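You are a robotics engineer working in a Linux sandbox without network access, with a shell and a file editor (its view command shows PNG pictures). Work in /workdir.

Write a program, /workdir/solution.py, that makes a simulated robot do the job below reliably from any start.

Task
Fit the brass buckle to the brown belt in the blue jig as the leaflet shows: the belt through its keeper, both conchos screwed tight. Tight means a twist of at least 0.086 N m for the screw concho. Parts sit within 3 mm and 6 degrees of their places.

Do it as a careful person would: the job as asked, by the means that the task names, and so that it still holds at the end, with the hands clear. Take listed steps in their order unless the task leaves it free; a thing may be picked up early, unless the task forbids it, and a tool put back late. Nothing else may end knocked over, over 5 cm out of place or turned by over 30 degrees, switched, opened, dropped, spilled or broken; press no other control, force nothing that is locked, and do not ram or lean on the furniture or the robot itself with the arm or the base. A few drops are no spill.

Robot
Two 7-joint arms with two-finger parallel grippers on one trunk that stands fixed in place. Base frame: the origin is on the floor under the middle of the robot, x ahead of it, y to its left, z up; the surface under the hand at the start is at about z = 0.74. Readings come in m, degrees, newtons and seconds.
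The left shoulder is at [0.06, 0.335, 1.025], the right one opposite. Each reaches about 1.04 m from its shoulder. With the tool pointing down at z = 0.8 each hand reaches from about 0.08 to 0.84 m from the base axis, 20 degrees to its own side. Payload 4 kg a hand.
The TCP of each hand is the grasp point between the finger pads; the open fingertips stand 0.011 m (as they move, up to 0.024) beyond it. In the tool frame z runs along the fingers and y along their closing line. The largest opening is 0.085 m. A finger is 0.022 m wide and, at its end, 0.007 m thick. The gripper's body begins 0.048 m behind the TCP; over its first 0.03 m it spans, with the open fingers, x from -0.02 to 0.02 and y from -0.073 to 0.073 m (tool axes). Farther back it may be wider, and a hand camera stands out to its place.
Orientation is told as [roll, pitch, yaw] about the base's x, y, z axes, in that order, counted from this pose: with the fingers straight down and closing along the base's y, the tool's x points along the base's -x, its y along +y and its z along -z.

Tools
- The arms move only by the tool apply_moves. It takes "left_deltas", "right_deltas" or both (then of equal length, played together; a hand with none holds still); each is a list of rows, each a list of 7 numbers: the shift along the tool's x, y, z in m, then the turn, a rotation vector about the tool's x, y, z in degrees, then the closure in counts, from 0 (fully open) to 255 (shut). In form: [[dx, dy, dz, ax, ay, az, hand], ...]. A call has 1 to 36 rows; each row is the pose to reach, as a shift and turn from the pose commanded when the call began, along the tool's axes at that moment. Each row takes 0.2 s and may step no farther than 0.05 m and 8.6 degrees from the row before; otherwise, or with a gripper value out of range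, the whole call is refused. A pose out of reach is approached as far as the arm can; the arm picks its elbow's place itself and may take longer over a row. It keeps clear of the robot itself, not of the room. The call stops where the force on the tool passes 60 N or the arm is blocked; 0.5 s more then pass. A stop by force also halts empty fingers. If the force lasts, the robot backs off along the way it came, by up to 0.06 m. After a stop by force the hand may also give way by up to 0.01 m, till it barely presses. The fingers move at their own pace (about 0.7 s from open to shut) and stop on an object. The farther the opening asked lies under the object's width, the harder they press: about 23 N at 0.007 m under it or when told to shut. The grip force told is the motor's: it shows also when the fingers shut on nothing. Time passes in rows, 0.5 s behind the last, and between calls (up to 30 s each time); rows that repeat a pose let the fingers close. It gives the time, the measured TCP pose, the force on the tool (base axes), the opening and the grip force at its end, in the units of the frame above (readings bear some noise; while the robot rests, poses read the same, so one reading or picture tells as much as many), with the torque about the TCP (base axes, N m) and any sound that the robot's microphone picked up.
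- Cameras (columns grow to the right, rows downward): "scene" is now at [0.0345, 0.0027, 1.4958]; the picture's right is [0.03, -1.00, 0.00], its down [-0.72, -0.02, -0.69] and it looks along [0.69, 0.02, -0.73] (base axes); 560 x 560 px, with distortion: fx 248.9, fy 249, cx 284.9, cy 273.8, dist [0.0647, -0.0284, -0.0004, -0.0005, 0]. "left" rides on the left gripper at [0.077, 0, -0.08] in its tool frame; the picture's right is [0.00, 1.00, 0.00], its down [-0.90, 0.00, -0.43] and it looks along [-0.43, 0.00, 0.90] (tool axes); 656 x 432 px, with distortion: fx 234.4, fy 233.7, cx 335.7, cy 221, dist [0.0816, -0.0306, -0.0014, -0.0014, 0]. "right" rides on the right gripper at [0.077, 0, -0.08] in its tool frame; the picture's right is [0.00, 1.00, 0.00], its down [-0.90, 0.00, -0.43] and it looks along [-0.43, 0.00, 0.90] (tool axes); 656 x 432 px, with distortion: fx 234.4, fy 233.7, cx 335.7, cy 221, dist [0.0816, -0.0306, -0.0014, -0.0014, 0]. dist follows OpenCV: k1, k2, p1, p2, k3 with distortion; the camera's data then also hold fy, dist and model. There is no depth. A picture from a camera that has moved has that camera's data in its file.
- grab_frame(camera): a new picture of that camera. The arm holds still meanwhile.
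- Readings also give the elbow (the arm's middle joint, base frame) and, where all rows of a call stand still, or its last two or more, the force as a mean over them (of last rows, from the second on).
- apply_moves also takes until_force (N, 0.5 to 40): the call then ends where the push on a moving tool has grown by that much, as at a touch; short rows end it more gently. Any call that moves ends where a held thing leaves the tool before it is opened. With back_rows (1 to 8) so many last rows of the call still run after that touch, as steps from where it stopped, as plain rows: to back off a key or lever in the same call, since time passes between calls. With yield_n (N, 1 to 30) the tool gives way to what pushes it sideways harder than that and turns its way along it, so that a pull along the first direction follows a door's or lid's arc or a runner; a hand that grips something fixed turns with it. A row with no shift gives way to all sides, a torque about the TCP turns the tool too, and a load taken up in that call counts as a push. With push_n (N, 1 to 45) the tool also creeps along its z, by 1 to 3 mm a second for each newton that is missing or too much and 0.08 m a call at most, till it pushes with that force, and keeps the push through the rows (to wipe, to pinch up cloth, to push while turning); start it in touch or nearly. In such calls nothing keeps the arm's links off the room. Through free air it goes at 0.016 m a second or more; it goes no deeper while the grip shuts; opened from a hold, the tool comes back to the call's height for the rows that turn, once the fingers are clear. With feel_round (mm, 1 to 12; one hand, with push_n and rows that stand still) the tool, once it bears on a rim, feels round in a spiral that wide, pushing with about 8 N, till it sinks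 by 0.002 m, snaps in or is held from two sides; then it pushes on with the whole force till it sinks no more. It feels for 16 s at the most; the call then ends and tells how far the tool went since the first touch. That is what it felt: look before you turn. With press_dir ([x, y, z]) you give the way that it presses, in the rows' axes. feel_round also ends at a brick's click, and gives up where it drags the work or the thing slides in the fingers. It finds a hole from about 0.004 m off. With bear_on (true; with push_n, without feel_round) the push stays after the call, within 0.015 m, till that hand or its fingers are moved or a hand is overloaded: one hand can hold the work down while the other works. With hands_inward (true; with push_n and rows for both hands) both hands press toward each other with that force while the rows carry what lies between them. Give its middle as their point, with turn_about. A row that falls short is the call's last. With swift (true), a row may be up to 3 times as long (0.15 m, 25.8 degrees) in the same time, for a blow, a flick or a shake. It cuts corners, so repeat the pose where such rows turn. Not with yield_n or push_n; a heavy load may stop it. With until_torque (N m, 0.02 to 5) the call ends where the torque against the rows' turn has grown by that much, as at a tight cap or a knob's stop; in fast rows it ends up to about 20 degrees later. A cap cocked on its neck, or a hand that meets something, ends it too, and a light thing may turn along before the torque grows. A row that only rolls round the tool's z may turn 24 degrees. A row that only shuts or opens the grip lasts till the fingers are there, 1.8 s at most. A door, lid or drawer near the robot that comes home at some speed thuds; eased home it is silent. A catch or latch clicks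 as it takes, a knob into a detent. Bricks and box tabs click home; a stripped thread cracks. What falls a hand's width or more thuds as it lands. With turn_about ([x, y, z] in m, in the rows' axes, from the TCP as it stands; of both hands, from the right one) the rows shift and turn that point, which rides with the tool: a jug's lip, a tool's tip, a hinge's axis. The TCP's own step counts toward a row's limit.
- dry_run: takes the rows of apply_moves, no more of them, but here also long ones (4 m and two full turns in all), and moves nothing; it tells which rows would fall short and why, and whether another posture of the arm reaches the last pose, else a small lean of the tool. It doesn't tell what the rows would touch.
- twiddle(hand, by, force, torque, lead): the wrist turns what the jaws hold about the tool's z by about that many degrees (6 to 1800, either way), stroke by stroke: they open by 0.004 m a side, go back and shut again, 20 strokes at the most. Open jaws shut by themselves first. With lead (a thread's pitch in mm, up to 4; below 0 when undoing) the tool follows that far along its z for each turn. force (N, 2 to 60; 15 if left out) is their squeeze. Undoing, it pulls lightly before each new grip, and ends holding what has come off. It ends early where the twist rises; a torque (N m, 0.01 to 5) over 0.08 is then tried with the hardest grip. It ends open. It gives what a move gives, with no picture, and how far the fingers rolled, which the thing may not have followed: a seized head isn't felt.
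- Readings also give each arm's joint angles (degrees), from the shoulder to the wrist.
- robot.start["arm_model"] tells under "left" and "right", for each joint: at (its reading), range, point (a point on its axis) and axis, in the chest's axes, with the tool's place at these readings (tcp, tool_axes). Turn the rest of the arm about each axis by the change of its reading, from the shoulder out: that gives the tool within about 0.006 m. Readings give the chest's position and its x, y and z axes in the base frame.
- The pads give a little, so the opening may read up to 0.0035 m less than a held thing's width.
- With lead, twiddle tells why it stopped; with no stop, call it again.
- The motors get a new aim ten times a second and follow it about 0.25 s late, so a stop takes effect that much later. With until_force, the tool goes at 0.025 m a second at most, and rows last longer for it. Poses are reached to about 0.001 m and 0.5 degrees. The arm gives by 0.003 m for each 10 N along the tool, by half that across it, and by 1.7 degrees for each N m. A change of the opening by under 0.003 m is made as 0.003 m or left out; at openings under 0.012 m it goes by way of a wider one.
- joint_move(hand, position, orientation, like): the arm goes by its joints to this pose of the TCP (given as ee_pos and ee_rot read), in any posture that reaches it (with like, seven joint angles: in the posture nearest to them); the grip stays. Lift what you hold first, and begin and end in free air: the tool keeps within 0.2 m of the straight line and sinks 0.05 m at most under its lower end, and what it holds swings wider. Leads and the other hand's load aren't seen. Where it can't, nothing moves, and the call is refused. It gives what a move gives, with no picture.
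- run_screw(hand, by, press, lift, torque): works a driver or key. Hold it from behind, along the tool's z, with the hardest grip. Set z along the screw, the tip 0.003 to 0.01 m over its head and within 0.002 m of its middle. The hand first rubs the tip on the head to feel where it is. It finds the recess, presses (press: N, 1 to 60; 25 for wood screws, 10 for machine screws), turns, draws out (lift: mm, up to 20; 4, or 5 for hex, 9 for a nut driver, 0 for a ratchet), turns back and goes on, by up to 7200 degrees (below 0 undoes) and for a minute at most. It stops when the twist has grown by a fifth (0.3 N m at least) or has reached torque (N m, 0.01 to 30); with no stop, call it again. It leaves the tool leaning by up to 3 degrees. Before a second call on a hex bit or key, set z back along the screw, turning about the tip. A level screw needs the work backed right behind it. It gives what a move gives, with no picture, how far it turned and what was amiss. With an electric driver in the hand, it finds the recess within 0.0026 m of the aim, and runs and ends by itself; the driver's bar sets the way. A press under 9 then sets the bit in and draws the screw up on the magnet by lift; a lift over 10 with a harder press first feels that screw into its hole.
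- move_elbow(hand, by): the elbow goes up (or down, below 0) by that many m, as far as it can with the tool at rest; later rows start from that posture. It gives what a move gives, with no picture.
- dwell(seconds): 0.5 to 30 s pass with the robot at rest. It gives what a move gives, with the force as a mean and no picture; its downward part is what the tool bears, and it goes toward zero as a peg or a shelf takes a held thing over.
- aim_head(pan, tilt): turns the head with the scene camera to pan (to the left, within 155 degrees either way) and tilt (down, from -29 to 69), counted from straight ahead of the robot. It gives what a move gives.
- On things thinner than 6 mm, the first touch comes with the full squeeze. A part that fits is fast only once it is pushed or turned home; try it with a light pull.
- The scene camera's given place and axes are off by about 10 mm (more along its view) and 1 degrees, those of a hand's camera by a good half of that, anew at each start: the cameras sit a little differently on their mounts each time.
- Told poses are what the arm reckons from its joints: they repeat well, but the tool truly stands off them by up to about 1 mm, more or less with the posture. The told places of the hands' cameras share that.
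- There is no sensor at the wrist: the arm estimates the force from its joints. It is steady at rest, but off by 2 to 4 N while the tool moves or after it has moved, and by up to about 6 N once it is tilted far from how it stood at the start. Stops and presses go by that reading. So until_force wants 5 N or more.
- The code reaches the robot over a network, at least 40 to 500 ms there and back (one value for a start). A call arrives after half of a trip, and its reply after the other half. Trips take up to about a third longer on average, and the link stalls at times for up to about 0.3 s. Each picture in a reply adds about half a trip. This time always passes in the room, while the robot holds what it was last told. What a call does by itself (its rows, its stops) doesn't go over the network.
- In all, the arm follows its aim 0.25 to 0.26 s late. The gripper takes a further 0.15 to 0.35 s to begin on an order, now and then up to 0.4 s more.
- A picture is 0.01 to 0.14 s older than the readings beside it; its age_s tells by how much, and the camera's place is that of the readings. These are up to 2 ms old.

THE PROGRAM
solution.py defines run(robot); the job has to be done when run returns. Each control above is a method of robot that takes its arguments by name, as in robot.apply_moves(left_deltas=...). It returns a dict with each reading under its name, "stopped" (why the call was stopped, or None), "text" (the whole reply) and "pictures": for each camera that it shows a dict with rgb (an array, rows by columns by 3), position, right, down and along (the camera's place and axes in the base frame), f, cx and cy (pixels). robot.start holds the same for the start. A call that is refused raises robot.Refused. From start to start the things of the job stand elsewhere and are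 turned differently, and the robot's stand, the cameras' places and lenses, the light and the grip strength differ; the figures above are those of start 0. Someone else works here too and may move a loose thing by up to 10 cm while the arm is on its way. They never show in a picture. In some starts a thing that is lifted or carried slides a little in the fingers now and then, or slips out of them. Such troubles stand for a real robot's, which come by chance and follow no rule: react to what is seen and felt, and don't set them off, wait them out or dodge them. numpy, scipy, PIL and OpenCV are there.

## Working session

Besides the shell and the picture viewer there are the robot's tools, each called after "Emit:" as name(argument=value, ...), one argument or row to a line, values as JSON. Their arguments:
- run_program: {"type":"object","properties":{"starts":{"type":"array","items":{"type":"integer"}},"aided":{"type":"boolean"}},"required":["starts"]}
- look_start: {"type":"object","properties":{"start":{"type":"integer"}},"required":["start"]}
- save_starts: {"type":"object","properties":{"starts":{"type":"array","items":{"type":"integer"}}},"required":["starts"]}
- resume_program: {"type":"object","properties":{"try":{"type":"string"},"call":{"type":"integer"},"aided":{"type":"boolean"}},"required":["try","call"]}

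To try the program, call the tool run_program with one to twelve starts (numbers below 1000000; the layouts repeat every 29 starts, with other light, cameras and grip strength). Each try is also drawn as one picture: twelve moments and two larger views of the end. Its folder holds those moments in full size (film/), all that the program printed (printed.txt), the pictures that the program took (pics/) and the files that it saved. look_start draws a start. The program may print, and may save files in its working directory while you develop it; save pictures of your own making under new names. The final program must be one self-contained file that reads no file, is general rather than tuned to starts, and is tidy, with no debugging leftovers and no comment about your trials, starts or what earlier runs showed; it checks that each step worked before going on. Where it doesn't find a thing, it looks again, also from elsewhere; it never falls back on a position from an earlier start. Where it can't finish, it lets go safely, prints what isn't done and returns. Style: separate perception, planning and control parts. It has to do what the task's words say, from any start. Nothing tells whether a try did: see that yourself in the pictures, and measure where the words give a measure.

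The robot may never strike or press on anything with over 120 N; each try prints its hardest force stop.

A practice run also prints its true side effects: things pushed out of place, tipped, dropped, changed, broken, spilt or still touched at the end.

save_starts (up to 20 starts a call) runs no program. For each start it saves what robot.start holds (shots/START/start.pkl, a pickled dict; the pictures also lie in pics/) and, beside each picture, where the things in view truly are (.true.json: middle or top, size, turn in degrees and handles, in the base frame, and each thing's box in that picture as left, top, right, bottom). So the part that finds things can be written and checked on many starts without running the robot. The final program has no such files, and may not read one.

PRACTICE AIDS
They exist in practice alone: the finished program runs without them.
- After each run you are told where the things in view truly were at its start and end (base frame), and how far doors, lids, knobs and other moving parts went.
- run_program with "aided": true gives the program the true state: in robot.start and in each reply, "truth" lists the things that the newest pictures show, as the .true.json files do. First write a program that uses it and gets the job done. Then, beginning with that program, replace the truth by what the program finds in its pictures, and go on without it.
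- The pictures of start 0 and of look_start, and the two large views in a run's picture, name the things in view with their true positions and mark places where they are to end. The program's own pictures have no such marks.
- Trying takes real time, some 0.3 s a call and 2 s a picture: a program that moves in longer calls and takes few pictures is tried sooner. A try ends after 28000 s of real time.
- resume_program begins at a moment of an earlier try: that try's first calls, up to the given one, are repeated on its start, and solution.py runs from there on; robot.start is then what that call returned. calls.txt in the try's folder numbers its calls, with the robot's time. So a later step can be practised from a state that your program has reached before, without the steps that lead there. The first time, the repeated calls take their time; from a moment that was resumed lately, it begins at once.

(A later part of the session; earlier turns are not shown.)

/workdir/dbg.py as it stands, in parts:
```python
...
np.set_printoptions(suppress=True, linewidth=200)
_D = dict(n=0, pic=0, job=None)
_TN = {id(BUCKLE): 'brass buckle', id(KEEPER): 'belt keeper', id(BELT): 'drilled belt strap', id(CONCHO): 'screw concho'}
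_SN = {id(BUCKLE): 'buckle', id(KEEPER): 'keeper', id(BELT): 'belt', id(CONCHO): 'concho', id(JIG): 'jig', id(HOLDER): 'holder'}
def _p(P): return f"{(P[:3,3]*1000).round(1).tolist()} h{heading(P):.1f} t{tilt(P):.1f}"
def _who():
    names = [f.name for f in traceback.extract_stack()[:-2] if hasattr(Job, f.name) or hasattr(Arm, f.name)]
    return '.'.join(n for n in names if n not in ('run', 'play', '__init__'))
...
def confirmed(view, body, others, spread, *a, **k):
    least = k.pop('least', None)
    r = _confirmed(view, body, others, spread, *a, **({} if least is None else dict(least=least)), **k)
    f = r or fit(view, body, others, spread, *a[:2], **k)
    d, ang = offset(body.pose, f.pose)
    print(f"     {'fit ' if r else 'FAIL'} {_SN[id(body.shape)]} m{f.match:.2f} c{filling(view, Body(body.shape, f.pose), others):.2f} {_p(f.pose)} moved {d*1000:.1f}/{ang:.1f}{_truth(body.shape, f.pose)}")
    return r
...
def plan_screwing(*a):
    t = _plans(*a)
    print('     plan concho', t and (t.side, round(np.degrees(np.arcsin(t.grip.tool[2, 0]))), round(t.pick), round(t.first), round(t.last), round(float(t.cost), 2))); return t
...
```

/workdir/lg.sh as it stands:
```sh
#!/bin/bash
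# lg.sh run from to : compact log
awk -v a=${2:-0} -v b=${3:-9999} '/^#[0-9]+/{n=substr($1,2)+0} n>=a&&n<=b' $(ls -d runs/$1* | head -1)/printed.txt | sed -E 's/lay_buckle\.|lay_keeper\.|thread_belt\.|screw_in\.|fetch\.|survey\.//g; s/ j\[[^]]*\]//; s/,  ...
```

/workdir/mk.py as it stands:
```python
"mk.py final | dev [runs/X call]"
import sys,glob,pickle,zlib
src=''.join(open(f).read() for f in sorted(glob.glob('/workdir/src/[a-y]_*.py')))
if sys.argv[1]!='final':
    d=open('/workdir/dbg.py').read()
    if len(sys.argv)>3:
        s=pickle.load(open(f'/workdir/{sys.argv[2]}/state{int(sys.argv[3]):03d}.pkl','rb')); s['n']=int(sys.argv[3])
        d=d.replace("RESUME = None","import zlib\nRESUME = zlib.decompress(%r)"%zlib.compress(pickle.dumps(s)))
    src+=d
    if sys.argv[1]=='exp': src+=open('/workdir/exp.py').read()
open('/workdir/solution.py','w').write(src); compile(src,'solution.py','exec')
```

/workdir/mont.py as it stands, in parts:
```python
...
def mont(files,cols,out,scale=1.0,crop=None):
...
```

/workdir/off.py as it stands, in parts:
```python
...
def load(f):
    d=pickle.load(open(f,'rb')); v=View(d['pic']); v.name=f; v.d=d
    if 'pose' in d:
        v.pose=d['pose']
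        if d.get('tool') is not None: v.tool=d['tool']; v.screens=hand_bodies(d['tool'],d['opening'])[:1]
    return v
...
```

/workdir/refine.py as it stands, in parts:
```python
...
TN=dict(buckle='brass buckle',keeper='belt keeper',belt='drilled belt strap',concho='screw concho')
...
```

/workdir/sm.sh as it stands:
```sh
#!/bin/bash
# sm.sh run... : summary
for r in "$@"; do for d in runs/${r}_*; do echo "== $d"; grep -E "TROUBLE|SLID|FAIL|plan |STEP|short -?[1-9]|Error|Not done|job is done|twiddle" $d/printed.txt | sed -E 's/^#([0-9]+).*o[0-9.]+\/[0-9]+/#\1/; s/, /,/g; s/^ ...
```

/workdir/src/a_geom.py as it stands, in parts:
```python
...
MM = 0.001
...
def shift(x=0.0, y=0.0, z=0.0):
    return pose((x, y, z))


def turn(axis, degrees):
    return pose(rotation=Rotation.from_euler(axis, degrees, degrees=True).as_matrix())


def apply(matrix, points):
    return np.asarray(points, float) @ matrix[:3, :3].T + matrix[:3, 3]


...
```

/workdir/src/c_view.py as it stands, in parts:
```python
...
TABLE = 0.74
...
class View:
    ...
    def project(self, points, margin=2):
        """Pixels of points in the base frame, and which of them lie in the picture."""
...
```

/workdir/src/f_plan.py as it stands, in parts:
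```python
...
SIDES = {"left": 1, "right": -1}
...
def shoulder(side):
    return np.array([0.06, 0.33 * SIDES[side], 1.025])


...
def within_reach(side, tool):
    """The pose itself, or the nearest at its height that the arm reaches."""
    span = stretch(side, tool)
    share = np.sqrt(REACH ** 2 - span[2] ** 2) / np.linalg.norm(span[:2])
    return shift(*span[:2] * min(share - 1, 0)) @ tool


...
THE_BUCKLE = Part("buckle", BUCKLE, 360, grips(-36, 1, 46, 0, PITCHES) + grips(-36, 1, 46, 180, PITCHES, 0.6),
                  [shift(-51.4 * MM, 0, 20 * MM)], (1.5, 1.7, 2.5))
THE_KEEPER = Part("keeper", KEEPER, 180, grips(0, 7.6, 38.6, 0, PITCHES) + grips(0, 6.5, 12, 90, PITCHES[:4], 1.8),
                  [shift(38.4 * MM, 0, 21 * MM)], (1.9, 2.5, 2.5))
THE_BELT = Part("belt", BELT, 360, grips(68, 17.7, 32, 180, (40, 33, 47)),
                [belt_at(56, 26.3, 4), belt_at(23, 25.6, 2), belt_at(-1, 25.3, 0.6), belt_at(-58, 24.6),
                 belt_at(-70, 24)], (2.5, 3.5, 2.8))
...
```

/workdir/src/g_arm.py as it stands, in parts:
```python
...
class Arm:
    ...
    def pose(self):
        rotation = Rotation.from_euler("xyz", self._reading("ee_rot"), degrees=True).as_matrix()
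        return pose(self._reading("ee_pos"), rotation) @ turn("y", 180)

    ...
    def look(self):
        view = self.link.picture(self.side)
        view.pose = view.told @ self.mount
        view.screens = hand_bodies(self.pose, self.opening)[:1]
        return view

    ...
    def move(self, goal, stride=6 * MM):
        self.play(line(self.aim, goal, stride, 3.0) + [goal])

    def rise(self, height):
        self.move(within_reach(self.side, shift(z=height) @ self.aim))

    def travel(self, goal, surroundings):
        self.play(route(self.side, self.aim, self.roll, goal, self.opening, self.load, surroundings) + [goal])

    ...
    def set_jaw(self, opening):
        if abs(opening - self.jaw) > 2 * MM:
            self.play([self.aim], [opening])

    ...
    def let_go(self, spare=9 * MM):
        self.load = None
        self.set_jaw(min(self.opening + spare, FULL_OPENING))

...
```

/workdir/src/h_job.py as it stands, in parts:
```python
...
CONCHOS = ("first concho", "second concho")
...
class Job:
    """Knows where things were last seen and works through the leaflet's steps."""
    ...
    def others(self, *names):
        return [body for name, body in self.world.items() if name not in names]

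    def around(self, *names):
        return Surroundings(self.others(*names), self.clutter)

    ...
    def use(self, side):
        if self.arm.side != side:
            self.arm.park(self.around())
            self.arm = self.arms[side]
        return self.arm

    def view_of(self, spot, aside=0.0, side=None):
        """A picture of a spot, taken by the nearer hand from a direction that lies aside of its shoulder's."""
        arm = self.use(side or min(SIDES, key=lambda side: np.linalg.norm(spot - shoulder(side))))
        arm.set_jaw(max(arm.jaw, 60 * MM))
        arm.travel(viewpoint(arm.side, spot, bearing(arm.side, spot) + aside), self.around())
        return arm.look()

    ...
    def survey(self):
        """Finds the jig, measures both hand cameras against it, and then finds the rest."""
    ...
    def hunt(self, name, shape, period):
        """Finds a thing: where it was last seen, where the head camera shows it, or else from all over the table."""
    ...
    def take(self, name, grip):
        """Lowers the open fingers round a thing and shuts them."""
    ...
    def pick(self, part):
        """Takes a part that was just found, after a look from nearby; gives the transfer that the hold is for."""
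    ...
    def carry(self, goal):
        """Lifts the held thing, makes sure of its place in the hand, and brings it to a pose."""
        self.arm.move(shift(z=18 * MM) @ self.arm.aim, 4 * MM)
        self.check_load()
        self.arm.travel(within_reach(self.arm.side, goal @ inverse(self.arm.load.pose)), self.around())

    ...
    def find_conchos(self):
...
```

```bash
cd /workdir && ls runs/020_start3 | grep -v -E "^v[0-9]|^state" ; ls runs/020_start3/film runs/020_start3/pics | head -40; ./lg.sh 020_start3 132 142; ./lg.sh 020_start4 52 70
```

```text
calls.txt
film
film.png
pics
printed.txt
solution.py
runs/020_start3/film:
00_0s.png
01_37s.png
02_93s.png
03_140s.png
04_224s.png
05_317s.png
06_472s.png
07_599s.png
08_731s.png
09_815s.png
10_939s.png
11_1048s.png

runs/020_start3/pics:
000_left.json
000_left.png
000_right.json
000_right.png
000_scene.json
000_scene.png
008_scene.json
008_scene.png
011_right.json
011_right.png
014_right.json
014_right.png
016_right.json
016_right.png
020_right.json
020_right.png
022_right.json
022_right.png
027_left.json
027_left.png
031_left.json
031_left.png
033_left.json
033_left.png
037_left.json
#132 310s r travel [701.0,-214.1,805.5] [0.1,17.7,-169.8] F[0.4,0.6,1.7] o41.6/0
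     fit  holder m0.68 c0.71 [705.1,-239.6,740.1] h91.0 t0.5 moved 1.1/0.9
     fit  concho m1.00 c0.97 [704.8,-213.4,756.1] h10.3 t0.0 moved 0.5/0.0 | true [0.705,-0.214] z0.749 h-90.0 t0
#134 312s r move [702.4,-214.1,799.7] [0.2,18.2,-169.8] F[0.3,1.4,0.8] o41.6/0
#135 315s r take.feel [701.8,-213.5,784.1] [0.2,18.2,-169.8] F[0.4,1.0,1.4] o41.6/0
     short 0.2
#137 319s r carry.move [701.5,-214.1,802.1] [-0.2,17.8,-169.9] F[1.0,0.9,-2.0] o21.6/33
     held concho m0.67 [704.4,-212.5,774.3] h10.0 t0.8 d[-0.3,-0.0,-0.7] | true [0.705,-0.214] z0.767 h-90.0 t0
#139 322s r carry.travel [701.5,-214.3,879.8] [-0.2,17.9,-169.9] F[1.2,0.5,-0.4] o0.0/26 stopped in row 5 (right hand): the held thing left the tool; the commanded pose i
!!! TROUBLE at 139: the right arm did not get there: stopped in row 5 (right hand): the held thing left the tool; the commanded pose is now the measured one
the right arm did not get there: stopped in row 5 (right hand): the held thing left the tool; the commanded pose is now the measured one
=== STEP after call 139; missing: 2
#141 325s r review.free_hand.rise.move [701.5,-214.5,910.2] [-0.2,17.9,-169.9] F[0.8,0.3,-0.3] o10.0/0
#142 329s r review.view_of.use.park.travel [399.6,-559.7,999.3] [-0.1,0.0,144.9] F[1.3,-0.1,1.8] o10.0/0
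#53 147s r pick.travel [786.3,-19.2,799.9] [0.1,19.8,176.6] F[0.4,-1.1,0.3] o29.6/0
     fit  keeper m0.98 c0.93 [789.6,-19.3,739.6] h-93.2 t0.0 moved 0.5/0.3 | true [0.79,-0.019] z0.74 h-94.0 t0
#55 149s r pick.move [786.3,-19.0,800.2] [0.1,19.8,176.6] F[0.3,-1.1,0.4] o29.6/0
#56 152s r pick.take.feel [785.7,-18.9,773.2] [0.0,20.2,176.6] F[1.1,-0.8,-1.5] o29.6/0
     short -0.2
#58 155s r carry.move [785.8,-18.9,791.8] [0.0,20.3,177.1] F[0.3,-1.7,-1.2] o12.0/27
     held keeper m0.99 [789.4,-19.2,758.0] h-93.3 t0.1 d[-0.1,0.1,-0.1] | true [0.79,-0.019] z0.758 h-93.0 t0
#60 159s r carry.travel [701.3,-46.1,817.2] [0.0,20.5,-179.9] F[0.6,-1.3,-0.1] o0.0/21 stopped in row 10 (right hand): the held thing left the tool; the commanded pose is
!!! TROUBLE at 60: the right arm did not get there: stopped in row 10 (right hand): the held thing left the tool; the commanded pose is now the measured one
the right arm did not get there: stopped in row 10 (right hand): the held thing left the tool; the commanded pose is now the measured one
=== STEP after call 60; missing: 4
#62 162s r review.free_hand.rise.move [701.7,-45.4,847.5] [0.0,20.4,-179.9] F[0.5,-1.2,-0.7] o10.0/0
#63 168s r review.view_of.use.park.travel [399.4,-560.8,999.2] [0.0,0.2,145.2] F[1.9,-0.6,-2.1] o10.0/0
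#65 174s l review.view_of.travel [625.0,68.3,871.2] [0.1,19.9,155.2] F[-0.7,-0.7,-1.2] o60.5/0
     fit  jig m0.96 c0.87 [705.3,0.9,739.9] h-90.1 t0.1 moved 0.3/0.0
     fit  buckle m0.83 c0.92 [705.3,52.6,759.7] h-90.0 t0.1 moved 0.5/0.1 | true [0.705,0.052] z0.76 h-90.0 t0
=== STEP after call 66; missing: 4
#67 180s l hunt.view_of.use.park.travel [399.6,559.8,1000.0] [0.0,-0.1,-144.9] F[0.3,-0.8,-0.1] o60.5/0
#69 186s r hunt.view_of.travel [625.4,-82.5,902.9] [0.0,19.9,-156.2] F[-1.2,-1.8,-0.6] o60.5/0
     search keeper 0.80 [716.7,-42.9,740.0] h80.0 t0.0;
     fit  keeper m1.00 c0.94 [717.4,-43.0,740.1] h81.4 t0.0 moved 0.8/1.4 | true [0.712,-0.045] z0.764 h-98.0 t3
     plan keeper None
!!! TROUBLE at 70: the keeper cannot be reached where it lies
the keeper cannot be reached where it lies
=== STEP after call 70; missing: 4
```

View /workdir/start0/pics/000_scene.png

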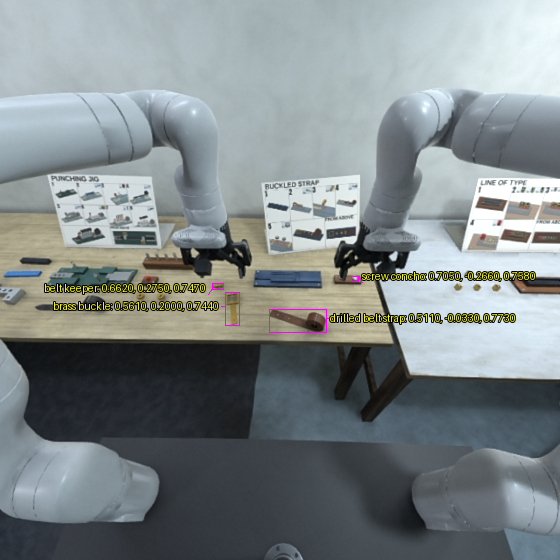

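```bash
cd /workdir && ./lg.sh 020_start3 140 175 | cut -c1-150; ls runs/020_start3/v1[3-9]*.pkl | tr '\n' ' '
```

```text
#141 325s r review.free_hand.rise.move [701.5,-214.5,910.2] [-0.2,17.9,-169.9] F[0.8,0.3,-0.3] o10.0/0
#142 329s r review.view_of.use.park.travel [399.6,-559.7,999.3] [-0.1,0.0,144.9] F[1.3,-0.1,1.8] o10.0/0
#144 336s l review.view_of.travel [624.9,68.2,871.9] [0.2,19.9,155.2] F[-1.2,0.4,-0.1] o60.5/0
     fit  jig m0.98 c0.85 [705.7,0.7,740.3] h-90.0 t0.0 moved 1.2/0.3
     fit  buckle m0.72 c0.64 [704.9,51.6,760.2] h-90.1 t0.1 moved 0.9/0.3 | true [0.705,0.052] z0.76 h-90.0 t0
     fit  keeper m0.56 c0.88 [705.4,-37.4,761.2] h-90.4 t0.1 moved 1.0/0.2 | true [0.705,-0.038] z0.761 h-90.0 t0
     fit  belt m1.00 c0.92 [706.3,-29.8,764.5] h-90.2 t0.1 moved 0.7/0.1 | true [0.706,-0.029] z0.764 h-90.0 t0
=== STEP after call 145; missing: 2
     plan concho ('right',18,10,80,-20,0.4)
#146 343s l use.park.travel [399.2,560.5,999.7] [0.1,-0.1,-145.0] F[0.5,-0.5,0.8] o60.5/0
#148 349s r travel [700.6,-213.3,901.5] [0.2,17.9,-169.3] F[0.7,0.3,0.4] o40.0/0
     FAIL holder m0.45 c0.67 [705.0,-239.0,739.7] h91.2 t0.6 moved 0.7/0.2
     FAIL concho m0.14 c0.00 [700.7,-208.9,852.0] h10.3 t0.0 moved 5.4/0.0 | true [0.696,-0.246] z0.756 h142.0 t180
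!!! TROUBLE at 149: the first concho is no longer where it was seen
the first concho is no longer where it was seen
=== STEP after call 149; missing: 2
#150 352s r review.free_hand.rise.move [700.5,-213.3,931.2] [0.2,17.9,-169.4] F[1.0,1.2,-1.2] o40.0/0
#151 356s r review.view_of.use.park.travel [399.0,-559.1,999.3] [-0.1,0.1,144.8] F[1.2,-0.6,1.0] o40.0/0
#152 360s l review.view_of.travel [625.7,67.9,871.2] [0.0,20.0,155.2] F[0.3,-0.5,-0.2] o60.5/0
     fit  jig m0.98 c0.85 [705.4,0.8,740.1] h-90.1 t0.1 moved 0.4/0.1
     fit  buckle m0.80 c0.66 [705.4,52.7,759.9] h-90.1 t0.1 moved 1.3/0.1 | true [0.705,0.052] z0.76 h-90.0 t0
     FAIL keeper m0.54 c0.89 [705.0,-37.4,761.1] h-90.6 t0.0 moved 0.1/0.1 | true [0.705,-0.038] z0.761 h-90.0 t0
     fit  belt m0.96 c0.92 [706.0,-29.6,764.1] h-90.2 t0.1 moved 0.1/0.1 | true [0.706,-0.029] z0.764 h-90.0 t0
=== STEP after call 153; missing: 3
#154 367s l hunt.view_of.use.park.travel [400.0,559.7,1000.2] [-0.1,0.1,-145.1] F[-1.6,0.4,-1.6] o60.5/0
#156 373s r hunt.view_of.travel [624.6,-73.8,885.1] [0.0,20.1,-155.7] F[1.0,-0.5,0.8] o60.1/0
     search keeper
     search keeper
#158 378s r hunt.view_of.travel [711.7,-124.7,884.3] [0.0,20.2,-85.3] F[1.3,0.3,0.8] o60.1/0
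     search keeper 0.20 [691.4,-22.5,740.0] h168.0 t0.0;
     search keeper 0.18 [693.9,-27.0,762.0] h168.0 t0.0;
#160 385s r hunt.overview.park.travel [399.2,-559.7,1001.1] [-0.1,0.0,144.7] F[1.6,1.0,0.6] o60.1/0
#161 386s r hunt.overview [399.3,-559.6,1001.1] [-0.1,0.0,144.7] F[1.6,1.0,0.6] o60.1/0
     search jig
     search keeper 0.47 [653.3,472.2,740.0] h112.0 t0.0; 0.45 [652.8,548.0,740.0] h146.7 t0.0;
#163 390s l hunt.view_of.travel [567.3,451.5,858.7] [-0.2,20.1,-166.5] F[-0.8,-0.3,0.5] o60.5/0
     search keeper 0.34 [598.4,549.8,740.0] h145.4 t0.0;
     search keeper 0.30 [601.1,540.2,762.0] h158.7 t0.0;
#165 393s l hunt.view_of.travel [447.6,346.9,853.1] [0.2,20.0,-177.4] F[-1.1,1.2,0.9] o60.5/0
     search keeper 0.44 [605.8,555.9,740.0] h65.3 t0.0; 0.43 [605.1,482.1,740.0] h54.7 t0.0;
     FAIL keeper m0.09 c0.59 [605.2,555.7,740.2] h70.3 t0.0 moved 0.6/5.0 | true [0.705,-0.038] z0.761 h-90.0 t0
     FAIL keeper m0.14 c0.59 [603.4,483.0,740.2] h57.7 t0.0 moved 1.9/3.0 | true [0.705,-0.038] z0.761 h-90.0 t0
     search keeper 0.42 [590.4,534.3,762.0] h57.3 t0.0; 0.41 [589.3,468.3,762.0] h57.3 t0.0;
     FAIL keeper m0.24 c0.51 [587.8,534.2,763.8] h52.6 t3.3 moved 3.2/5.8 | true [0.705,-0.038] z0.761 h-90.0 t0
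     FAIL keeper m0.23 c0.50 [584.4,466.4,767.0] h62.4 t5.6 moved 7.3/7.7 | true [0.705,-0.038] z0.761 h-90.0 t0
#167 398s l hunt.view_of.travel [637.9,348.1,851.9] [0.2,20.0,-178.0] F[-0.1,0.2,-0.4] o60.5/0
     search keeper 0.44 [599.2,553.4,740.0] h109.3 t0.0; 0.42 [609.4,482.0,740.0] h112.0 t0.0;
     FAIL keeper m0.23 c0.59 [597.5,552.7,740.1] h114.2 t0.0 moved 1.8/4.9 | true [0.705,-0.038] z0.761 h-90.0 t0
     FAIL keeper m0.22 c0.58 [610.7,482.1,740.3] h111.5 t0.1 moved 1.4/0.5 | true [0.705,-0.038] z0.761 h-90.0 t0
     search keeper 0.42 [606.6,529.2,762.0] h108.0 t0.0; 0.40 [604.7,462.1,762.0] h106.7 t0.0;
     FAIL keeper m0.21 c0.51 [605.6,524.7,765.8] h111.8 t4.2 moved 5.9/5.7 | true [0.705,-0.038] z0.761 h-90.0 t0
#169 403s l hunt.view_of.travel [453.8,157.0,851.8] [-0.3,20.0,156.1] F[-1.1,-0.8,0.3] o60.5/0
     search keeper
     search keeper
#171 407s l hunt.view_of.travel [641.7,147.3,851.3] [0.0,19.9,162.1] F[1.0,0.5,-0.1] o60.5/0
     search keeper 0.23 [613.4,472.4,740.0] h84.0 t0.0; 0.21 [693.2,-70.9,740.0] h0.0 t0.0;
     search keeper 0.20 [692.9,-45.7,762.0] h0.0 t0.0; 0.20 [693.0,-32.7,762.0] h0.0 t0.0;
#173 412s l hunt.view_of.use.park.travel [398.1,559.7,999.4] [0.1,-0.1,-145.0] F[0.3,-0.4,0.4] o60.5/0
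#174 416s r hunt.view_of.travel [452.4,-155.0,851.4] [0.0,19.7,-155.7] F[0.8,-0.5,0.1] o60.1/0
     search keeper
     search keeper
runs/020_start3/v131.pkl runs/020_start3/v133.pkl runs/020_start3/v138.pkl runs/020_start3/v145.pkl runs/020_start3/v149.pkl runs/020_start3/v153.pkl runs/020_start3/v157.pkl runs/020_start3/v159.pkl runs/020_start3/v162.pkl runs/020_start3/v164.pkl runs/020_start3/v166.pkl runs/020_start3/v168.pkl runs/020_start3/v170.pkl runs/020_start3/v172.pkl runs/020_start3/v175.pkl runs/020_start3/v177.pkl runs/020_start3/v179.pkl runs/020_start3/v181.pkl runs/020_start3/v185.pkl runs/020_start3/v188.pkl runs/020_start3/v190.pkl runs/020_start3/v192.pkl runs/020_start3/v194.pkl runs/020_start3/v196.pkl runs/020_start3/v198.pkl 
```

```bash
cd /workdir && python3 - <<'E'
import re
d=open('dbg.py').read()
if '_LOG' not in d:
    d=d.replace("_D = dict(n=0, pic=0, job=None)","""_D = dict(n=0, pic=0, job=None)
_LOG = open('log.txt', 'w'); _print = print
def print(*a, **k):
    _print(*a, **k, file=_LOG, flush=True)
    s = ' '.join(map(str, a))
    if s.startswith(('!!!', 'Not done', 'The job', 'Traceback', '>>')): _print(s[:130] if s.startswith('!!!') else s)""")
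open('dbg.py','w').write(d)
for f in ('sm.sh','lg.sh'):
    s=open(f).read().replace('printed.txt','log.txt'); open(f,'w').write(s)
E
for d in runs/01[6-9]_* runs/020_*; do [ -f $d/log.txt ] || cp $d/printed.txt $d/log.txt; done
cat > exp.py <<'E'

def _views(job, spot, label):
    side = min(SIDES, key=lambda side: np.linalg.norm(spot - shoulder(side)))
    ns = []
    for aside in (0, 75, -75):
        job.view_of(spot, aside, side); ns.append(_D['n'])
    t = [(t['centre'], t['yaw'], t.get('tilt'), t['foot_top_z']) for t in _D['last']['truth'] if t['name'] == label]
    t = min(t, key=lambda t: np.linalg.norm(np.array(t[0]) - spot), default=None)
    print('>> DROP', label, ns, t)

def _drop(job, goal, label, rng):
    arm = job.arm
    job.carry(shift(z=30 * MM) @ goal)
    arm.move(within_reach(arm.side, goal @ inverse(arm.load.pose)))
    job.held = None; arm.let_go(14 * MM); arm.rise(50 * MM)
    _views(job, np.r_[goal[:2, 3], TABLE + 0.01], label)

def _take_concho(job, name):
    concho = job.world[name]
    plan = plan_screwing(concho.pose[:3, 3], apply(job.jig, (0, 0, 0.028)), job.around(name))
    arm, grip = job.use(plan.side), plan.grip
    concho.pose = pose(concho.pose[:3, 3]) @ turn("z", plan.pick)
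    arm.set_jaw(grip.opening)
    arm.travel(shift(z=22 * MM) @ concho.pose @ grip.tool, job.around())
    concho.pose = confirmed(arm.look(), concho, job.others(name), (2, 2, 0.2, 0.1, 0.1, 0.1), least=0.4).pose
    arm.move(shift(z=15 * MM) @ concho.pose @ grip.tool)
    job.take(name, grip)
    return concho.pose

def run(robot):
    job = _D['job'] = Job(robot)
    rng = np.random.default_rng(int(robot.start['left_ee_pos'][0] * 1e4))
    job.survey(); job.find_conchos(); J = job.jig
    def attempt(f):
        try: f()
        except Trouble:
            job.held = None; job.arm.load = None; job.arm.set_jaw(0.06); job.arm.rise(0.03)
        except Exception: print(traceback.format_exc()[-700:])
    def concho(name, x, y, z):
        P = _take_concho(job, name); at = apply(J, (x, y, z))
        _drop(job, pose(at, P[:3, :3]) @ turn('y', rng.uniform(-20, 5)), 'screw concho', rng)
    def part(part, x, y, z, roll=0):
        job.hunt(part.name, part.shape, part.period); job.pick(part)
        R = (J @ turn('z', rng.uniform(-25, 25)))[:3, :3]
        if roll: R = (job.arm.pose @ turn('y', roll) @ job.arm.load.pose)[:3, :3]
        _drop(job, pose(apply(J, (x, y, z)), R), _TN[id(part.shape)], rng)
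    attempt(lambda: concho(CONCHOS[0], rng.uniform(0.15, 0.19), rng.uniform(-0.07, 0.0), 0.047))
    attempt(lambda: concho(CONCHOS[1], rng.uniform(0.05, 0.12), rng.uniform(-0.02, 0.02), 0.047))
    attempt(lambda: part(THE_KEEPER, rng.uniform(-0.03, 0.03), rng.uniform(-0.035, 0.035), 0.045))
    attempt(lambda: part(THE_BUCKLE, rng.uniform(-0.14, -0.09), rng.uniform(-0.04, -0.01), 0.042))
    attempt(lambda: part(THE_BELT, rng.uniform(-0.02, 0.02), rng.uniform(-0.065, -0.03), 0.042))
E
python3 mk.py exp
```

```text
(no output)
```

Emit:
run_program(
  starts=[5,6,7,8,9,10],
  aided=true,
)

```text
start 5: the program ran to its end; ended at 332 s after 133 calls; force stops 0; side effects: none; picture: runs/021_start5/film.png
truly, at the start (base frame, m): brass buckle middle [0.642, 0.261, 0.744], turned -13.0 degrees; belt keeper middle [0.592, 0.013, 0.747], turned -21.0 degrees; drilled belt strap middle [0.606, -0.135, 0.773], turned -88.0 degrees; screw concho middle [0.705, -0.164, 0.758], turned -90.0 degrees; screw concho middle [0.705, -0.216, 0.758], turned -90.0 degrees; brass buckle prong middle [0.598, 0.271, 0.751], turned to -0.0 degrees (shut 0.0, open 75.0); thumb nut middle [0.605, 0.525, 0.747], turned -90.0 degrees; drive punch middle [0.77, 0.473, 0.782], turned -90.0 degrees
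truly, at the end (base frame, m): brass buckle middle [0.642, 0.159, 0.752], turned -107.0 degrees; belt keeper middle [0.711, 0.024, 0.773], turned -80.0 degrees; drilled belt strap middle [0.639, 0.069, 0.782], turned -88.0 degrees; screw concho middle [0.669, -0.113, 0.748], turned -86.0 degrees; screw concho middle [0.697, -0.051, 0.772], turned -90.0 degrees; brass buckle prong middle [0.653, 0.201, 0.76], turned to -0.0 degrees (shut 0.0, open 75.0); drive punch middle [0.77, 0.473, 0.782], turned -90.0 degrees; buckle leaflet middle [0.963, -0.023, 0.873], turned -102.0 degrees; thumb nut middle [0.605, 0.525, 0.747], turned -90.0 degrees; drive punch middle [0.77, 0.545, 0.782], turned -90.0 degrees; drive punch middle [0.77, 0.581, 0.782], turned -90.0 degrees
truly, parts that move: brass buckle prong turns from 0 (shut) to 75 (open) degrees: -0 at the start, -0 to -0 on the way, -0 at the end
>> DROP screw concho [46, 48, 50] ([0.669, -0.113, 0.748], -86.0, 37, [0.733, 0.764])
>> DROP screw concho [65, 67, 69] ([0.697, -0.051, 0.772], -90.0, 37, [0.757, 0.788])
>> DROP belt keeper [87, 89, 91] ([0.711, 0.024, 0.773], -80.0, 5, [0.764, 0.782])
>> DROP brass buckle [107, 109, 111] ([0.642, 0.159, 0.752], -108.0, 22, [0.735, 0.768])
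>> DROP drilled belt strap [129, 131, 133] ([0.639, 0.069, 0.782], -88.0, 7, [0.737, 0.827])

start 6: the program ran to its end; ended at 283 s after 115 calls; force stops 0; side effects: none; picture: runs/021_start6/film.png
truly, at the start (base frame, m): brass buckle middle [0.582, 0.287, 0.744], turned -28.0 degrees; belt keeper middle [0.714, 0.263, 0.747], turned 82.0 degrees; drilled belt strap middle [0.637, 0.077, 0.773], turned -73.0 degrees; screw concho middle [0.755, -0.164, 0.758], turned -90.0 degrees; screw concho middle [0.755, -0.216, 0.758], turned -90.0 degrees; brass buckle prong middle [0.543, 0.308, 0.751], turned to -0.0 degrees (shut 0.0, open 75.0); thumb nut middle [0.655, 0.525, 0.747], turned -90.0 degrees
truly, at the end (base frame, m): brass buckle middle [0.722, 0.186, 0.759], turned -107.0 degrees; belt keeper middle [0.724, 0.233, 0.747], turned 59.0 degrees; drilled belt strap middle [0.647, 0.055, 0.756], turned -80.0 degrees; screw concho middle [0.736, -0.009, 0.772], turned -98.0 degrees; brass buckle prong middle [0.735, 0.229, 0.765], turned to -0.0 degrees (shut 0.0, open 75.0); buckle leaflet middle [0.952, 0.125, 0.873], turned -72.0 degrees; thumb nut middle [0.655, 0.525, 0.747], turned -90.0 degrees
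truly, parts that move: brass buckle prong turns from 0 (shut) to 75 (open) degrees: -0 at the start, -0 to -0 on the way, -0 at the end
!!! TROUBLE at 38: the right arm did not get there: stopped in row 5 (right hand): the held thing left the tool; the commanded pos
>> DROP screw concho [55, 57, 59] ([0.736, -0.009, 0.772], -98.0, 37, [0.756, 0.789])
!!! TROUBLE at 71: the left arm did not get there: stopped in row 9 (left hand): the held thing left the tool; the commanded pose 
>> DROP brass buckle [89, 91, 93] ([0.722, 0.186, 0.759], -107.0, 1, [0.754, 0.764])
>> DROP drilled belt strap [111, 113, 115] ([0.647, 0.055, 0.756], -80.0, 90, [0.74, 0.772])

start 7: the program ran to its end; ended at 276 s after 119 calls; force stops 0; side effects: none; picture: runs/021_start7/film.png
truly, at the start (base frame, m): brass buckle middle [0.556, 0.232, 0.744], turned 147.0 degrees; belt keeper middle [0.675, 0.296, 0.747], turned 88.0 degrees; drilled belt strap middle [0.564, -0.014, 0.773], turned -81.0 degrees; screw concho middle [0.705, -0.164, 0.758], turned -90.0 degrees; screw concho middle [0.705, -0.216, 0.758], turned -90.0 degrees; brass buckle prong middle [0.593, 0.207, 0.751], turned to -0.0 degrees (shut 0.0, open 75.0); thumb nut middle [0.605, 0.525, 0.747], turned -90.0 degrees; drive punch middle [0.77, 0.473, 0.782], turned -90.0 degrees
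truly, at the end (base frame, m): brass buckle middle [0.6, 0.216, 0.744], turned -176.0 degrees; belt keeper middle [0.704, 0.059, 0.774], turned -117.0 degrees; drilled belt strap middle [0.586, 0.042, 0.758], turned -77.0 degrees; screw concho middle [0.666, -0.106, 0.748], turned -82.0 degrees; screw concho middle [0.619, -0.044, 0.748], turned -93.0 degrees; brass buckle prong middle [0.645, 0.219, 0.751], turned to -0.0 degrees (shut 0.0, open 75.0); buckle leaflet middle [1.006, 0.114, 0.873], turned -89.0 degrees; drive punch middle [0.77, 0.473, 0.782], turned -90.0 degrees; drive punch middle [0.77, 0.509, 0.782], turned -90.0 degrees; thumb nut middle [0.605, 0.525, 0.747], turned -90.0 degrees; drive punch middle [0.77, 0.545, 0.782], turned -90.0 degrees
truly, parts that move: brass buckle prong turns from 0 (shut) to 75 (open) degrees: -0 at the start, -0 to -0 on the way, -0 at the end
>> DROP screw concho [46, 48, 50] ([0.666, -0.106, 0.748], -82.0, 37, [0.733, 0.763])
!!! TROUBLE at 59: the right arm did not get there: stopped in row 13 (right hand): the held thing left the tool; the commanded po
>> DROP belt keeper [80, 82, 84] ([0.704, 0.059, 0.774], -117.0, 0, [0.767, 0.782])
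!!! TROUBLE at 95: the left arm did not get there: stopped in row 12 (left hand): the held thing left the tool; the commanded pose
>> DROP drilled belt strap [115, 117, 119] ([0.586, 0.042, 0.758], -77.0, 111, [0.717, 0.799])

start 8: the program crashed; ended at 70 s after 20 calls; force stops 0; side effects: none; picture: runs/021_start8/film.png
truly, at the start (base frame, m): brass buckle middle [0.538, 0.258, 0.744], turned -36.0 degrees; belt keeper middle [0.614, 0.373, 0.747], turned -28.0 degrees; drilled belt strap middle [0.549, 0.074, 0.773], turned -78.0 degrees; screw concho middle [0.705, -0.114, 0.758], turned -90.0 degrees; screw concho middle [0.705, -0.166, 0.758], turned -90.0 degrees; brass buckle prong middle [0.502, 0.284, 0.751], turned to -0.0 degrees (shut 0.0, open 75.0); thumb nut middle [0.605, 0.575, 0.747], turned -90.0 degrees
truly, at the end (base frame, m): brass buckle middle [0.538, 0.258, 0.744], turned -36.0 degrees; belt keeper middle [0.614, 0.373, 0.747], turned -28.0 degrees; drilled belt strap middle [0.549, 0.074, 0.773], turned -78.0 degrees; screw concho middle [0.705, -0.114, 0.758], turned -90.0 degrees; screw concho middle [0.705, -0.166, 0.758], turned -90.0 degrees; brass buckle prong middle [0.502, 0.284, 0.751], turned to -0.0 degrees (shut 0.0, open 75.0); buckle leaflet middle [0.983, 0.033, 0.873], turned -81.0 degrees
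truly, parts that move: brass buckle prong turns from 0 (shut) to 75 (open) degrees: -0 at the start, -0 to -0 on the way, -0 at the end
!!! TROUBLE at 20: the left arm did not get there: it fell short
Traceback (most recent call last):
  File "solution.py", line 1713, in run
    job.survey(); job.find_conchos(); J = job.jig
    ~~~~~~~~~~^^
  File "solution.py", line 1179, in survey
    self.calibrate(side)
    ~~~~~~~~~~~~~~^^^^^^
  File "solution.py", line 1185, in calibrate
    view = self.view_of(apply(self.jig, (0, 0, 0.02)), aside, side)
  File "solution.py", line 1159, in view_of
    arm.travel(viewpoint(arm.side, spot, bearing(arm.side, spot) + aside), self.around())
    ~~~~~~~~~~^^^^^^^^^^^^^^^^^^^^^^^^^^^^^^^^^^^^^^^^^^^^^^^^^^^^^^^^^^^^^^^^^^^^^^^^^^^
  File "solution.py", line 1046, in travel
    self.play(route(self.side, self.aim, self.roll, goal, self.opening, self.load, surroundings) + [goal])
    ~~~~~~~~~^^^^^^^^^^^^^^^^^^^^^^^^^^^^^^^^^^^^^^^^^^^^^^^^^^^^^^^^^^^^^^^^^^^^^^^^^^^^^^^^^^^^^^^^^^^^^
  File "solution.py", line 1036, in play
    raise Trouble(f"the {self.side} arm did not get there: {stopped or 'it fell short'}")
<run_path>.Trouble: the left arm did not get there: it fell short

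start 9: the program ran to its end; ended at 345 s after 133 calls; force stops 0; side effects: none; picture: runs/021_start9/film.png
truly, at the start (base frame, m): brass buckle middle [0.56, 0.357, 0.744], turned -178.0 degrees; belt keeper middle [0.521, 0.167, 0.747], turned 173.0 degrees; drilled belt strap middle [0.504, -0.01, 0.773], turned -96.0 degrees; screw concho middle [0.705, -0.164, 0.758], turned -90.0 degrees; screw concho middle [0.705, -0.216, 0.758], turned -90.0 degrees; brass buckle prong middle [0.605, 0.359, 0.751], turned to -0.0 degrees (shut 0.0, open 75.0); thumb nut middle [0.605, 0.525, 0.747], turned -90.0 degrees; thumb nut middle [0.605, 0.6, 0.747], turned -90.0 degrees
truly, at the end (base frame, m): brass buckle middle [0.67, 0.19, 0.758], turned -108.0 degrees; belt keeper middle [0.716, 0.055, 0.773], turned 98.0 degrees; drilled belt strap middle [0.601, 0.032, 0.756], turned -75.0 degrees; screw concho middle [0.731, -0.101, 0.749], turned 28.0 degrees; screw concho middle [0.719, -0.019, 0.772], turned -91.0 degrees; brass buckle prong middle [0.684, 0.233, 0.756], turned to -0.0 degrees (shut 0.0, open 75.0); buckle leaflet middle [0.988, 0.121, 0.873], turned -88.0 degrees; drive punch middle [0.77, 0.473, 0.782], turned -90.0 degrees; drive punch middle [0.77, 0.509, 0.782], turned -90.0 degrees; thumb nut middle [0.605, 0.525, 0.747], turned -90.0 degrees; drive punch middle [0.77, 0.545, 0.782], turned -90.0 degrees
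truly, parts that move: brass buckle prong turns from 0 (shut) to 75 (open) degrees: -0 at the start, -0 to -0 on the way, -0 at the end
>> DROP screw concho [46, 48, 50] ([0.731, -0.101, 0.749], 28.0, 180, [0.74, 0.758])
>> DROP screw concho [65, 67, 69] ([0.719, -0.019, 0.772], -91.0, 37, [0.757, 0.788])
>> DROP belt keeper [87, 89, 91] ([0.716, 0.055, 0.773], 98.0, 17, [0.76, 0.786])
>> DROP brass buckle [107, 109, 111] ([0.67, 0.19, 0.758], -108.0, 11, [0.74, 0.776])
>> DROP drilled belt strap [129, 131, 133] ([0.601, 0.032, 0.756], -75.0, 90, [0.74, 0.772])

start 10: the program crashed; ended at 40 s after 12 calls; force stops 0; side effects: none; picture: runs/021_start10/film.png
truly, at the start (base frame, m): brass buckle middle [0.609, 0.159, 0.744], turned -104.0 degrees; belt keeper middle [0.612, 0.014, 0.747], turned -146.0 degrees; drilled belt strap middle [0.581, -0.188, 0.773], turned -71.0 degrees; screw concho middle [0.705, -0.314, 0.758], turned -90.0 degrees; screw concho middle [0.705, -0.366, 0.758], turned -90.0 degrees; thumb nut middle [0.605, 0.45, 0.747], turned -90.0 degrees; stop pin middle [0.68, 0.445, 0.761], turned -90.0 degrees; thumb nut middle [0.605, 0.375, 0.747], turned -90.0 degrees; drive punch middle [0.77, 0.467, 0.782], turned -90.0 degrees; drive punch middle [0.77, 0.431, 0.782], turned -90.0 degrees; drive punch middle [0.77, 0.395, 0.782], turned -90.0 degrees; drive punch middle [0.77, 0.359, 0.782], turned -90.0 degrees
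truly, at the end (base frame, m): brass buckle middle [0.609, 0.159, 0.744], turned -104.0 degrees; belt keeper middle [0.612, 0.014, 0.747], turned -146.0 degrees; drilled belt strap middle [0.581, -0.188, 0.773], turned -71.0 degrees; screw concho middle [0.705, -0.314, 0.758], turned -90.0 degrees; screw concho middle [0.705, -0.366, 0.758], turned -90.0 degrees; buckle leaflet middle [0.932, -0.105, 0.873], turned -100.0 degrees; brass buckle prong middle [0.62, 0.202, 0.751], turned to -0.0 degrees (shut 0.0, open 75.0); thumb nut middle [0.605, 0.45, 0.747], turned -90.0 degrees; thumb nut middle [0.605, 0.375, 0.747], turned -90.0 degrees; stop pin middle [0.68, 0.445, 0.761], turned -90.0 degrees; drive punch middle [0.77, 0.467, 0.782], turned -90.0 degrees; drive punch middle [0.77, 0.431, 0.782], turned -90.0 degrees
truly, parts that move: brass buckle prong turns from 0 (shut) to 75 (open) degrees: -0 at the start, -0 to -0 on the way, -0 at the end
!!! TROUBLE at 12: the right arm did not get there: it fell short
Traceback (most recent call last):
  File "solution.py", line 1713, in run
    job.survey(); job.find_conchos(); J = job.jig
    ~~~~~~~~~~^^
  File "solution.py", line 1179, in survey
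    self.calibrate(side)
    ~~~~~~~~~~~~~~^^^^^^
  File "solution.py", line 1185, in calibrate
    view = self.view_of(apply(self.jig, (0, 0, 0.02)), aside, side)
  File "solution.py", line 1159, in view_of
    arm.travel(viewpoint(arm.side, spot, bearing(arm.side, spot) + aside), self.around())
    ~~~~~~~~~~^^^^^^^^^^^^^^^^^^^^^^^^^^^^^^^^^^^^^^^^^^^^^^^^^^^^^^^^^^^^^^^^^^^^^^^^^^^
  File "solution.py", line 1046, in travel
    self.play(route(self.side, self.aim, self.roll, goal, self.opening, self.load, surroundings) + [goal])
    ~~~~~~~~~^^^^^^^^^^^^^^^^^^^^^^^^^^^^^^^^^^^^^^^^^^^^^^^^^^^^^^^^^^^^^^^^^^^^^^^^^^^^^^^^^^^^^^^^^^^^^
  File "solution.py", line 1036, in play
    raise Trouble(f"the {self.side} arm did not get there: {stopped or 'it fell short'}")
<run_path>.Trouble: the right arm did not get there: it fell short
```

```bash
cd /workdir && ./lg.sh 021_start8 10 21; ./lg.sh 021_start10 8 13; grep -E "^#(18|19|20) " runs/021_start8/log.txt | cut -c1-400;  grep -E "^#(10|12) " runs/021_start10/log.txt | cut -c1-400; ./lg.sh 021_start6 36 39; ./lg.sh 021_start6 68 72;  ./lg.sh 021_start7 56 60; ./lg.sh 021_start7 92 96
```

```text
     fit  jig m0.65 c0.96 [709.2,100.6,741.9] h90.3 t0.6 moved 4.7/0.6
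     mount [ -3.62  -2.23 -13.66   0.31   0.58   0.  ] [705.0,102.2,739.9] h90.3 t0.0 0.17
#11 36s r calibrate.view_of.travel [628.2,-5.9,871.6] [-0.1,19.8,-31.2] F[2.3,2.2,1.4] o85.1/0
     FAIL jig m0.48 c0.93 [702.8,102.0,740.7] h90.3 t0.8 moved 2.3/0.8
     search jig 0.82 [703.8,101.9,740.0] h90.7 t0.0;
     FAIL jig m0.48 c0.92 [702.8,101.9,740.7] h90.3 t0.8 moved 1.2/0.9
     fit  jig m0.89 c0.95 [703.8,101.6,739.0] h-89.6 t0.4 moved 1.1/0.5
     mount [ -3.6   -3.22 -14.36  -0.09   0.6    0.06] [704.7,101.3,739.9] h90.2 t0.0 0.57
#13 47s r calibrate.view_of.travel [625.9,140.9,871.2] [0.0,19.8,153.6] F[0.3,1.8,1.3] o85.1/0
     fit  jig m0.66 c0.97 [704.5,101.7,739.5] h90.3 t0.2 moved 0.6/0.2
     mount [ -3.45  -3.27 -14.52  -0.09   0.57   0.02] [704.7,101.5,739.9] h90.3 t0.0 0.41
#15 52s r calibrate.view_of.travel [575.9,72.1,871.7] [-0.3,19.9,98.7] F[2.6,2.9,0.6] o85.1/0
     FAIL jig m0.49 c0.95 [704.4,100.7,740.0] h90.4 t0.4 moved 0.8/0.4
     search jig 0.62 [702.6,100.7,740.0] h92.0 t0.0;
     FAIL jig m0.51 c0.95 [703.8,101.1,740.9] h90.3 t0.7 moved 1.6/1.9
     fit  jig m0.86 c0.96 [704.8,100.6,739.0] h-89.7 t0.3 moved 2.4/1.7
     mount [ -3.11  -3.09 -14.75  -0.1    0.51  -0.16] [704.5,101.5,739.9] h90.6 t0.0 0.45
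#17 60s r calibrate.use.park.travel [400.2,-560.3,1000.4] [0.2,-0.3,145.2] F[2.2,0.2,-1.3] o85.1/0
#18 65s l calibrate.view_of.travel [621.3,130.4,872.1] [0.0,20.2,160.7] F[-0.8,2.0,1.0] o85.1/0
     search jig 0.90 [707.5,100.2,740.0] h90.7 t0.0;
     fit  jig m0.68 c0.96 [708.9,102.0,737.8] h90.2 t0.7 moved 3.2/0.9
     fit  jig m0.99 c0.97 [708.9,100.5,737.8] h-89.8 t0.8 moved 2.6/0.9
     mount [ 0.12 -0.14 -2.77 -0.68 -0.22 -0.02] [706.9,102.0,740.0] h-89.8 t0.0 0.02
#20 70s l calibrate.view_of.travel [633.3,77.4,871.5] [0.3,19.9,-161.6] F[0.3,1.2,1.9] o85.1/0 left hand out of reach,approached as far as the arm can: row 9 (row 9: join
!!! TROUBLE at 20: the left arm did not get there: it fell short
#8 28s r calibrate.view_of.travel [689.4,-182.8,872.1] [0.0,19.9,-100.0] F[-0.2,0.6,0.9] o85.3/0
     fit  jig m0.91 c0.97 [701.1,-95.8,740.8] h-90.2 t0.4 moved 4.1/0.4
     mount [2.8  2.35 6.23 0.08 0.29 0.06] [703.3,-99.4,740.0] h-90.3 t0.0 0.16
#10 32s r calibrate.view_of.travel [692.5,-172.6,871.7] [0.4,20.0,-45.5] F[-0.3,0.0,0.9] o85.3/0
     fit  jig m0.97 c0.97 [704.0,-100.1,740.4] h-90.2 t0.2 moved 1.0/0.2
     mount [ 3.29  1.88  6.34  0.05  0.34 -0.32] [703.8,-99.2,740.0] h-89.9 t0.0 0.22
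#12 40s r calibrate.view_of.travel [645.9,-64.0,871.7] [0.2,19.7,170.7] F[0.6,0.6,0.5] o85.3/0 right hand out of reach,approached as far as the arm can: row 25 (row 25: j
!!! TROUBLE at 12: the right arm did not get there: it fell short
#18 65s l survey.calibrate.view_of.travel [621.3, 130.4, 872.1] [0.0, 20.2, 160.7] j[50, 39, -38] F[-0.8, 2.0, 1.0] o85.1/0
#19 LOOK left survey.calibrate.view_of
#20 70s l survey.calibrate.view_of.travel [633.3, 77.4, 871.5] [0.3, 19.9, -161.6] j[91, 90, -94] F[0.3, 1.2, 1.9] o85.1/0 left hand out of reach, approached as far as the arm can: row 9 (row 9: joint 1 at its end (1 is at the shoulder); short by 0.007 m and 4.0 degrees)
#10 32s r survey.calibrate.view_of.travel [692.5, -172.6, 871.7] [0.4, 20.0, -45.5] j[54, 104, 113] F[-0.3, 0.0, 0.9] o85.3/0
#12 40s r survey.calibrate.view_of.travel [645.9, -64.0, 871.7] [0.2, 19.7, 170.7] j[93, 89, -84] F[0.6, 0.6, 0.5] o85.3/0 right hand out of reach, approached as far as the arm can: row 25 (row 25: joint 1 at its end (1 is at the shoulder); short by 0.004 m and 5.0 degrees)
#36 106s r take.feel [750.7,-163.4,783.4] [-0.4,25.8,163.6] F[-0.8,-0.7,0.7] o39.5/0
     short -0.5
#38 109s r carry.move [751.0,-163.4,800.1] [-0.1,26.1,163.7] F[-1.7,-1.2,-0.1] o0.0/23 stopped in row 5 (right hand): the held thing left the tool; the commanded pose is 
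!!! TROUBLE at 38: the right arm did not get there: stopped in row 5 (right hand): the held thing left the tool; the commanded pose is now the measured one
#69 175s l carry.move [713.8,258.7,790.8] [0.2,28.0,-98.2] F[2.1,0.1,-0.4] o38.5/28
     held keeper m0.89 [715.4,262.3,757.6] h82.9 t0.8 d[-0.7,0.3,0.2] | true [0.714,0.263] z0.758 h82.0 t0
#71 178s l carry.travel [726.3,213.1,820.6] [-0.2,27.9,-130.4] F[3.1,-0.5,-1.5] o17.3/2 stopped in row 9 (left hand): the held thing left the tool; the commanded pose is 
!!! TROUBLE at 71: the left arm did not get there: stopped in row 9 (left hand): the held thing left the tool; the commanded pose is now the measured one
#57 137s r carry.move [701.5,-216.6,802.3] [0.1,17.9,-170.1] F[-0.5,-0.8,-1.5] o21.6/25
     held concho m0.67 [704.5,-214.6,774.5] h9.7 t0.5 d[-0.3,-0.0,-0.5] | true [0.705,-0.215] z0.767 h-91.0 t1
#59 140s r carry.travel [679.4,-47.0,843.5] [0.3,29.0,-169.7] F[-1.4,-3.1,-0.5] o0.0/17 stopped in row 13 (right hand): the held thing left the tool; the commanded pose i
!!! TROUBLE at 59: the right arm did not get there: stopped in row 13 (right hand): the held thing left the tool; the commanded pose is now the measured one
#93 215s l carry.move [585.3,213.4,782.3] [0.0,12.3,146.3] F[-1.0,-0.6,0.1] o46.0/25
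     held buckle m0.75 [557.0,232.8,758.1] h146.6 t0.8 d[-0.2,-0.4,0.8] | true [0.556,0.232] z0.758 h147.0 t0
#95 218s l carry.travel [635.8,206.3,821.0] [-0.3,11.6,-162.0] F[-2.0,0.0,0.7] o24.0/2 stopped in row 12 (left hand): the held thing left the tool; the commanded pose is 
!!! TROUBLE at 95: the left arm did not get there: stopped in row 12 (left hand): the held thing left the tool; the commanded pose is now the measured one
```

```bash
cd /workdir && cat > dv.py <<'E'
"dv.py scale half run:label:n,n,n ... crops round the true thing"
from refine import *
ims=[]; sc=float(sys.argv[1]); half=int(sys.argv[2])
for a in sys.argv[3:]:
    r,name,ns=a.split(':')
    for n in ns.split(','):
        v=load(glob.glob(f'runs/{r}*/v{int(n):03d}.pkl')[0])
        ts=[t for t in v.d['truth'] if t['name']==TN[name]]
        look=apply(v.tool,(0.045,0,0.135))
        t=min(ts,key=lambda t:np.linalg.norm(np.array(t['centre'])-look)+(0.05 if t.get('tilt',0)==0 and name=='concho' else 0))
        p=v.project(np.array(t['centre']))[0]
        im=cv2.getRectSubPix(v.rgb,(2*half,2*half),tuple(map(float,p)))
        ims.append(np.clip(cv2.resize(im,None,fx=sc,fy=sc,interpolation=cv2.INTER_CUBIC)*1.25,0,255).astype(np.uint8)[:,:,::-1])
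mont(ims,6,'v/m.png')
E
python3 dv.py 4 30 021_start5:concho:46,48,50,65,67,69 021_start6:concho:55,57,59 021_start7:concho:46,48,50 021_start9:concho:46,48,50,65,67,69 020_start3:concho:149
```

```text
(no output)
```

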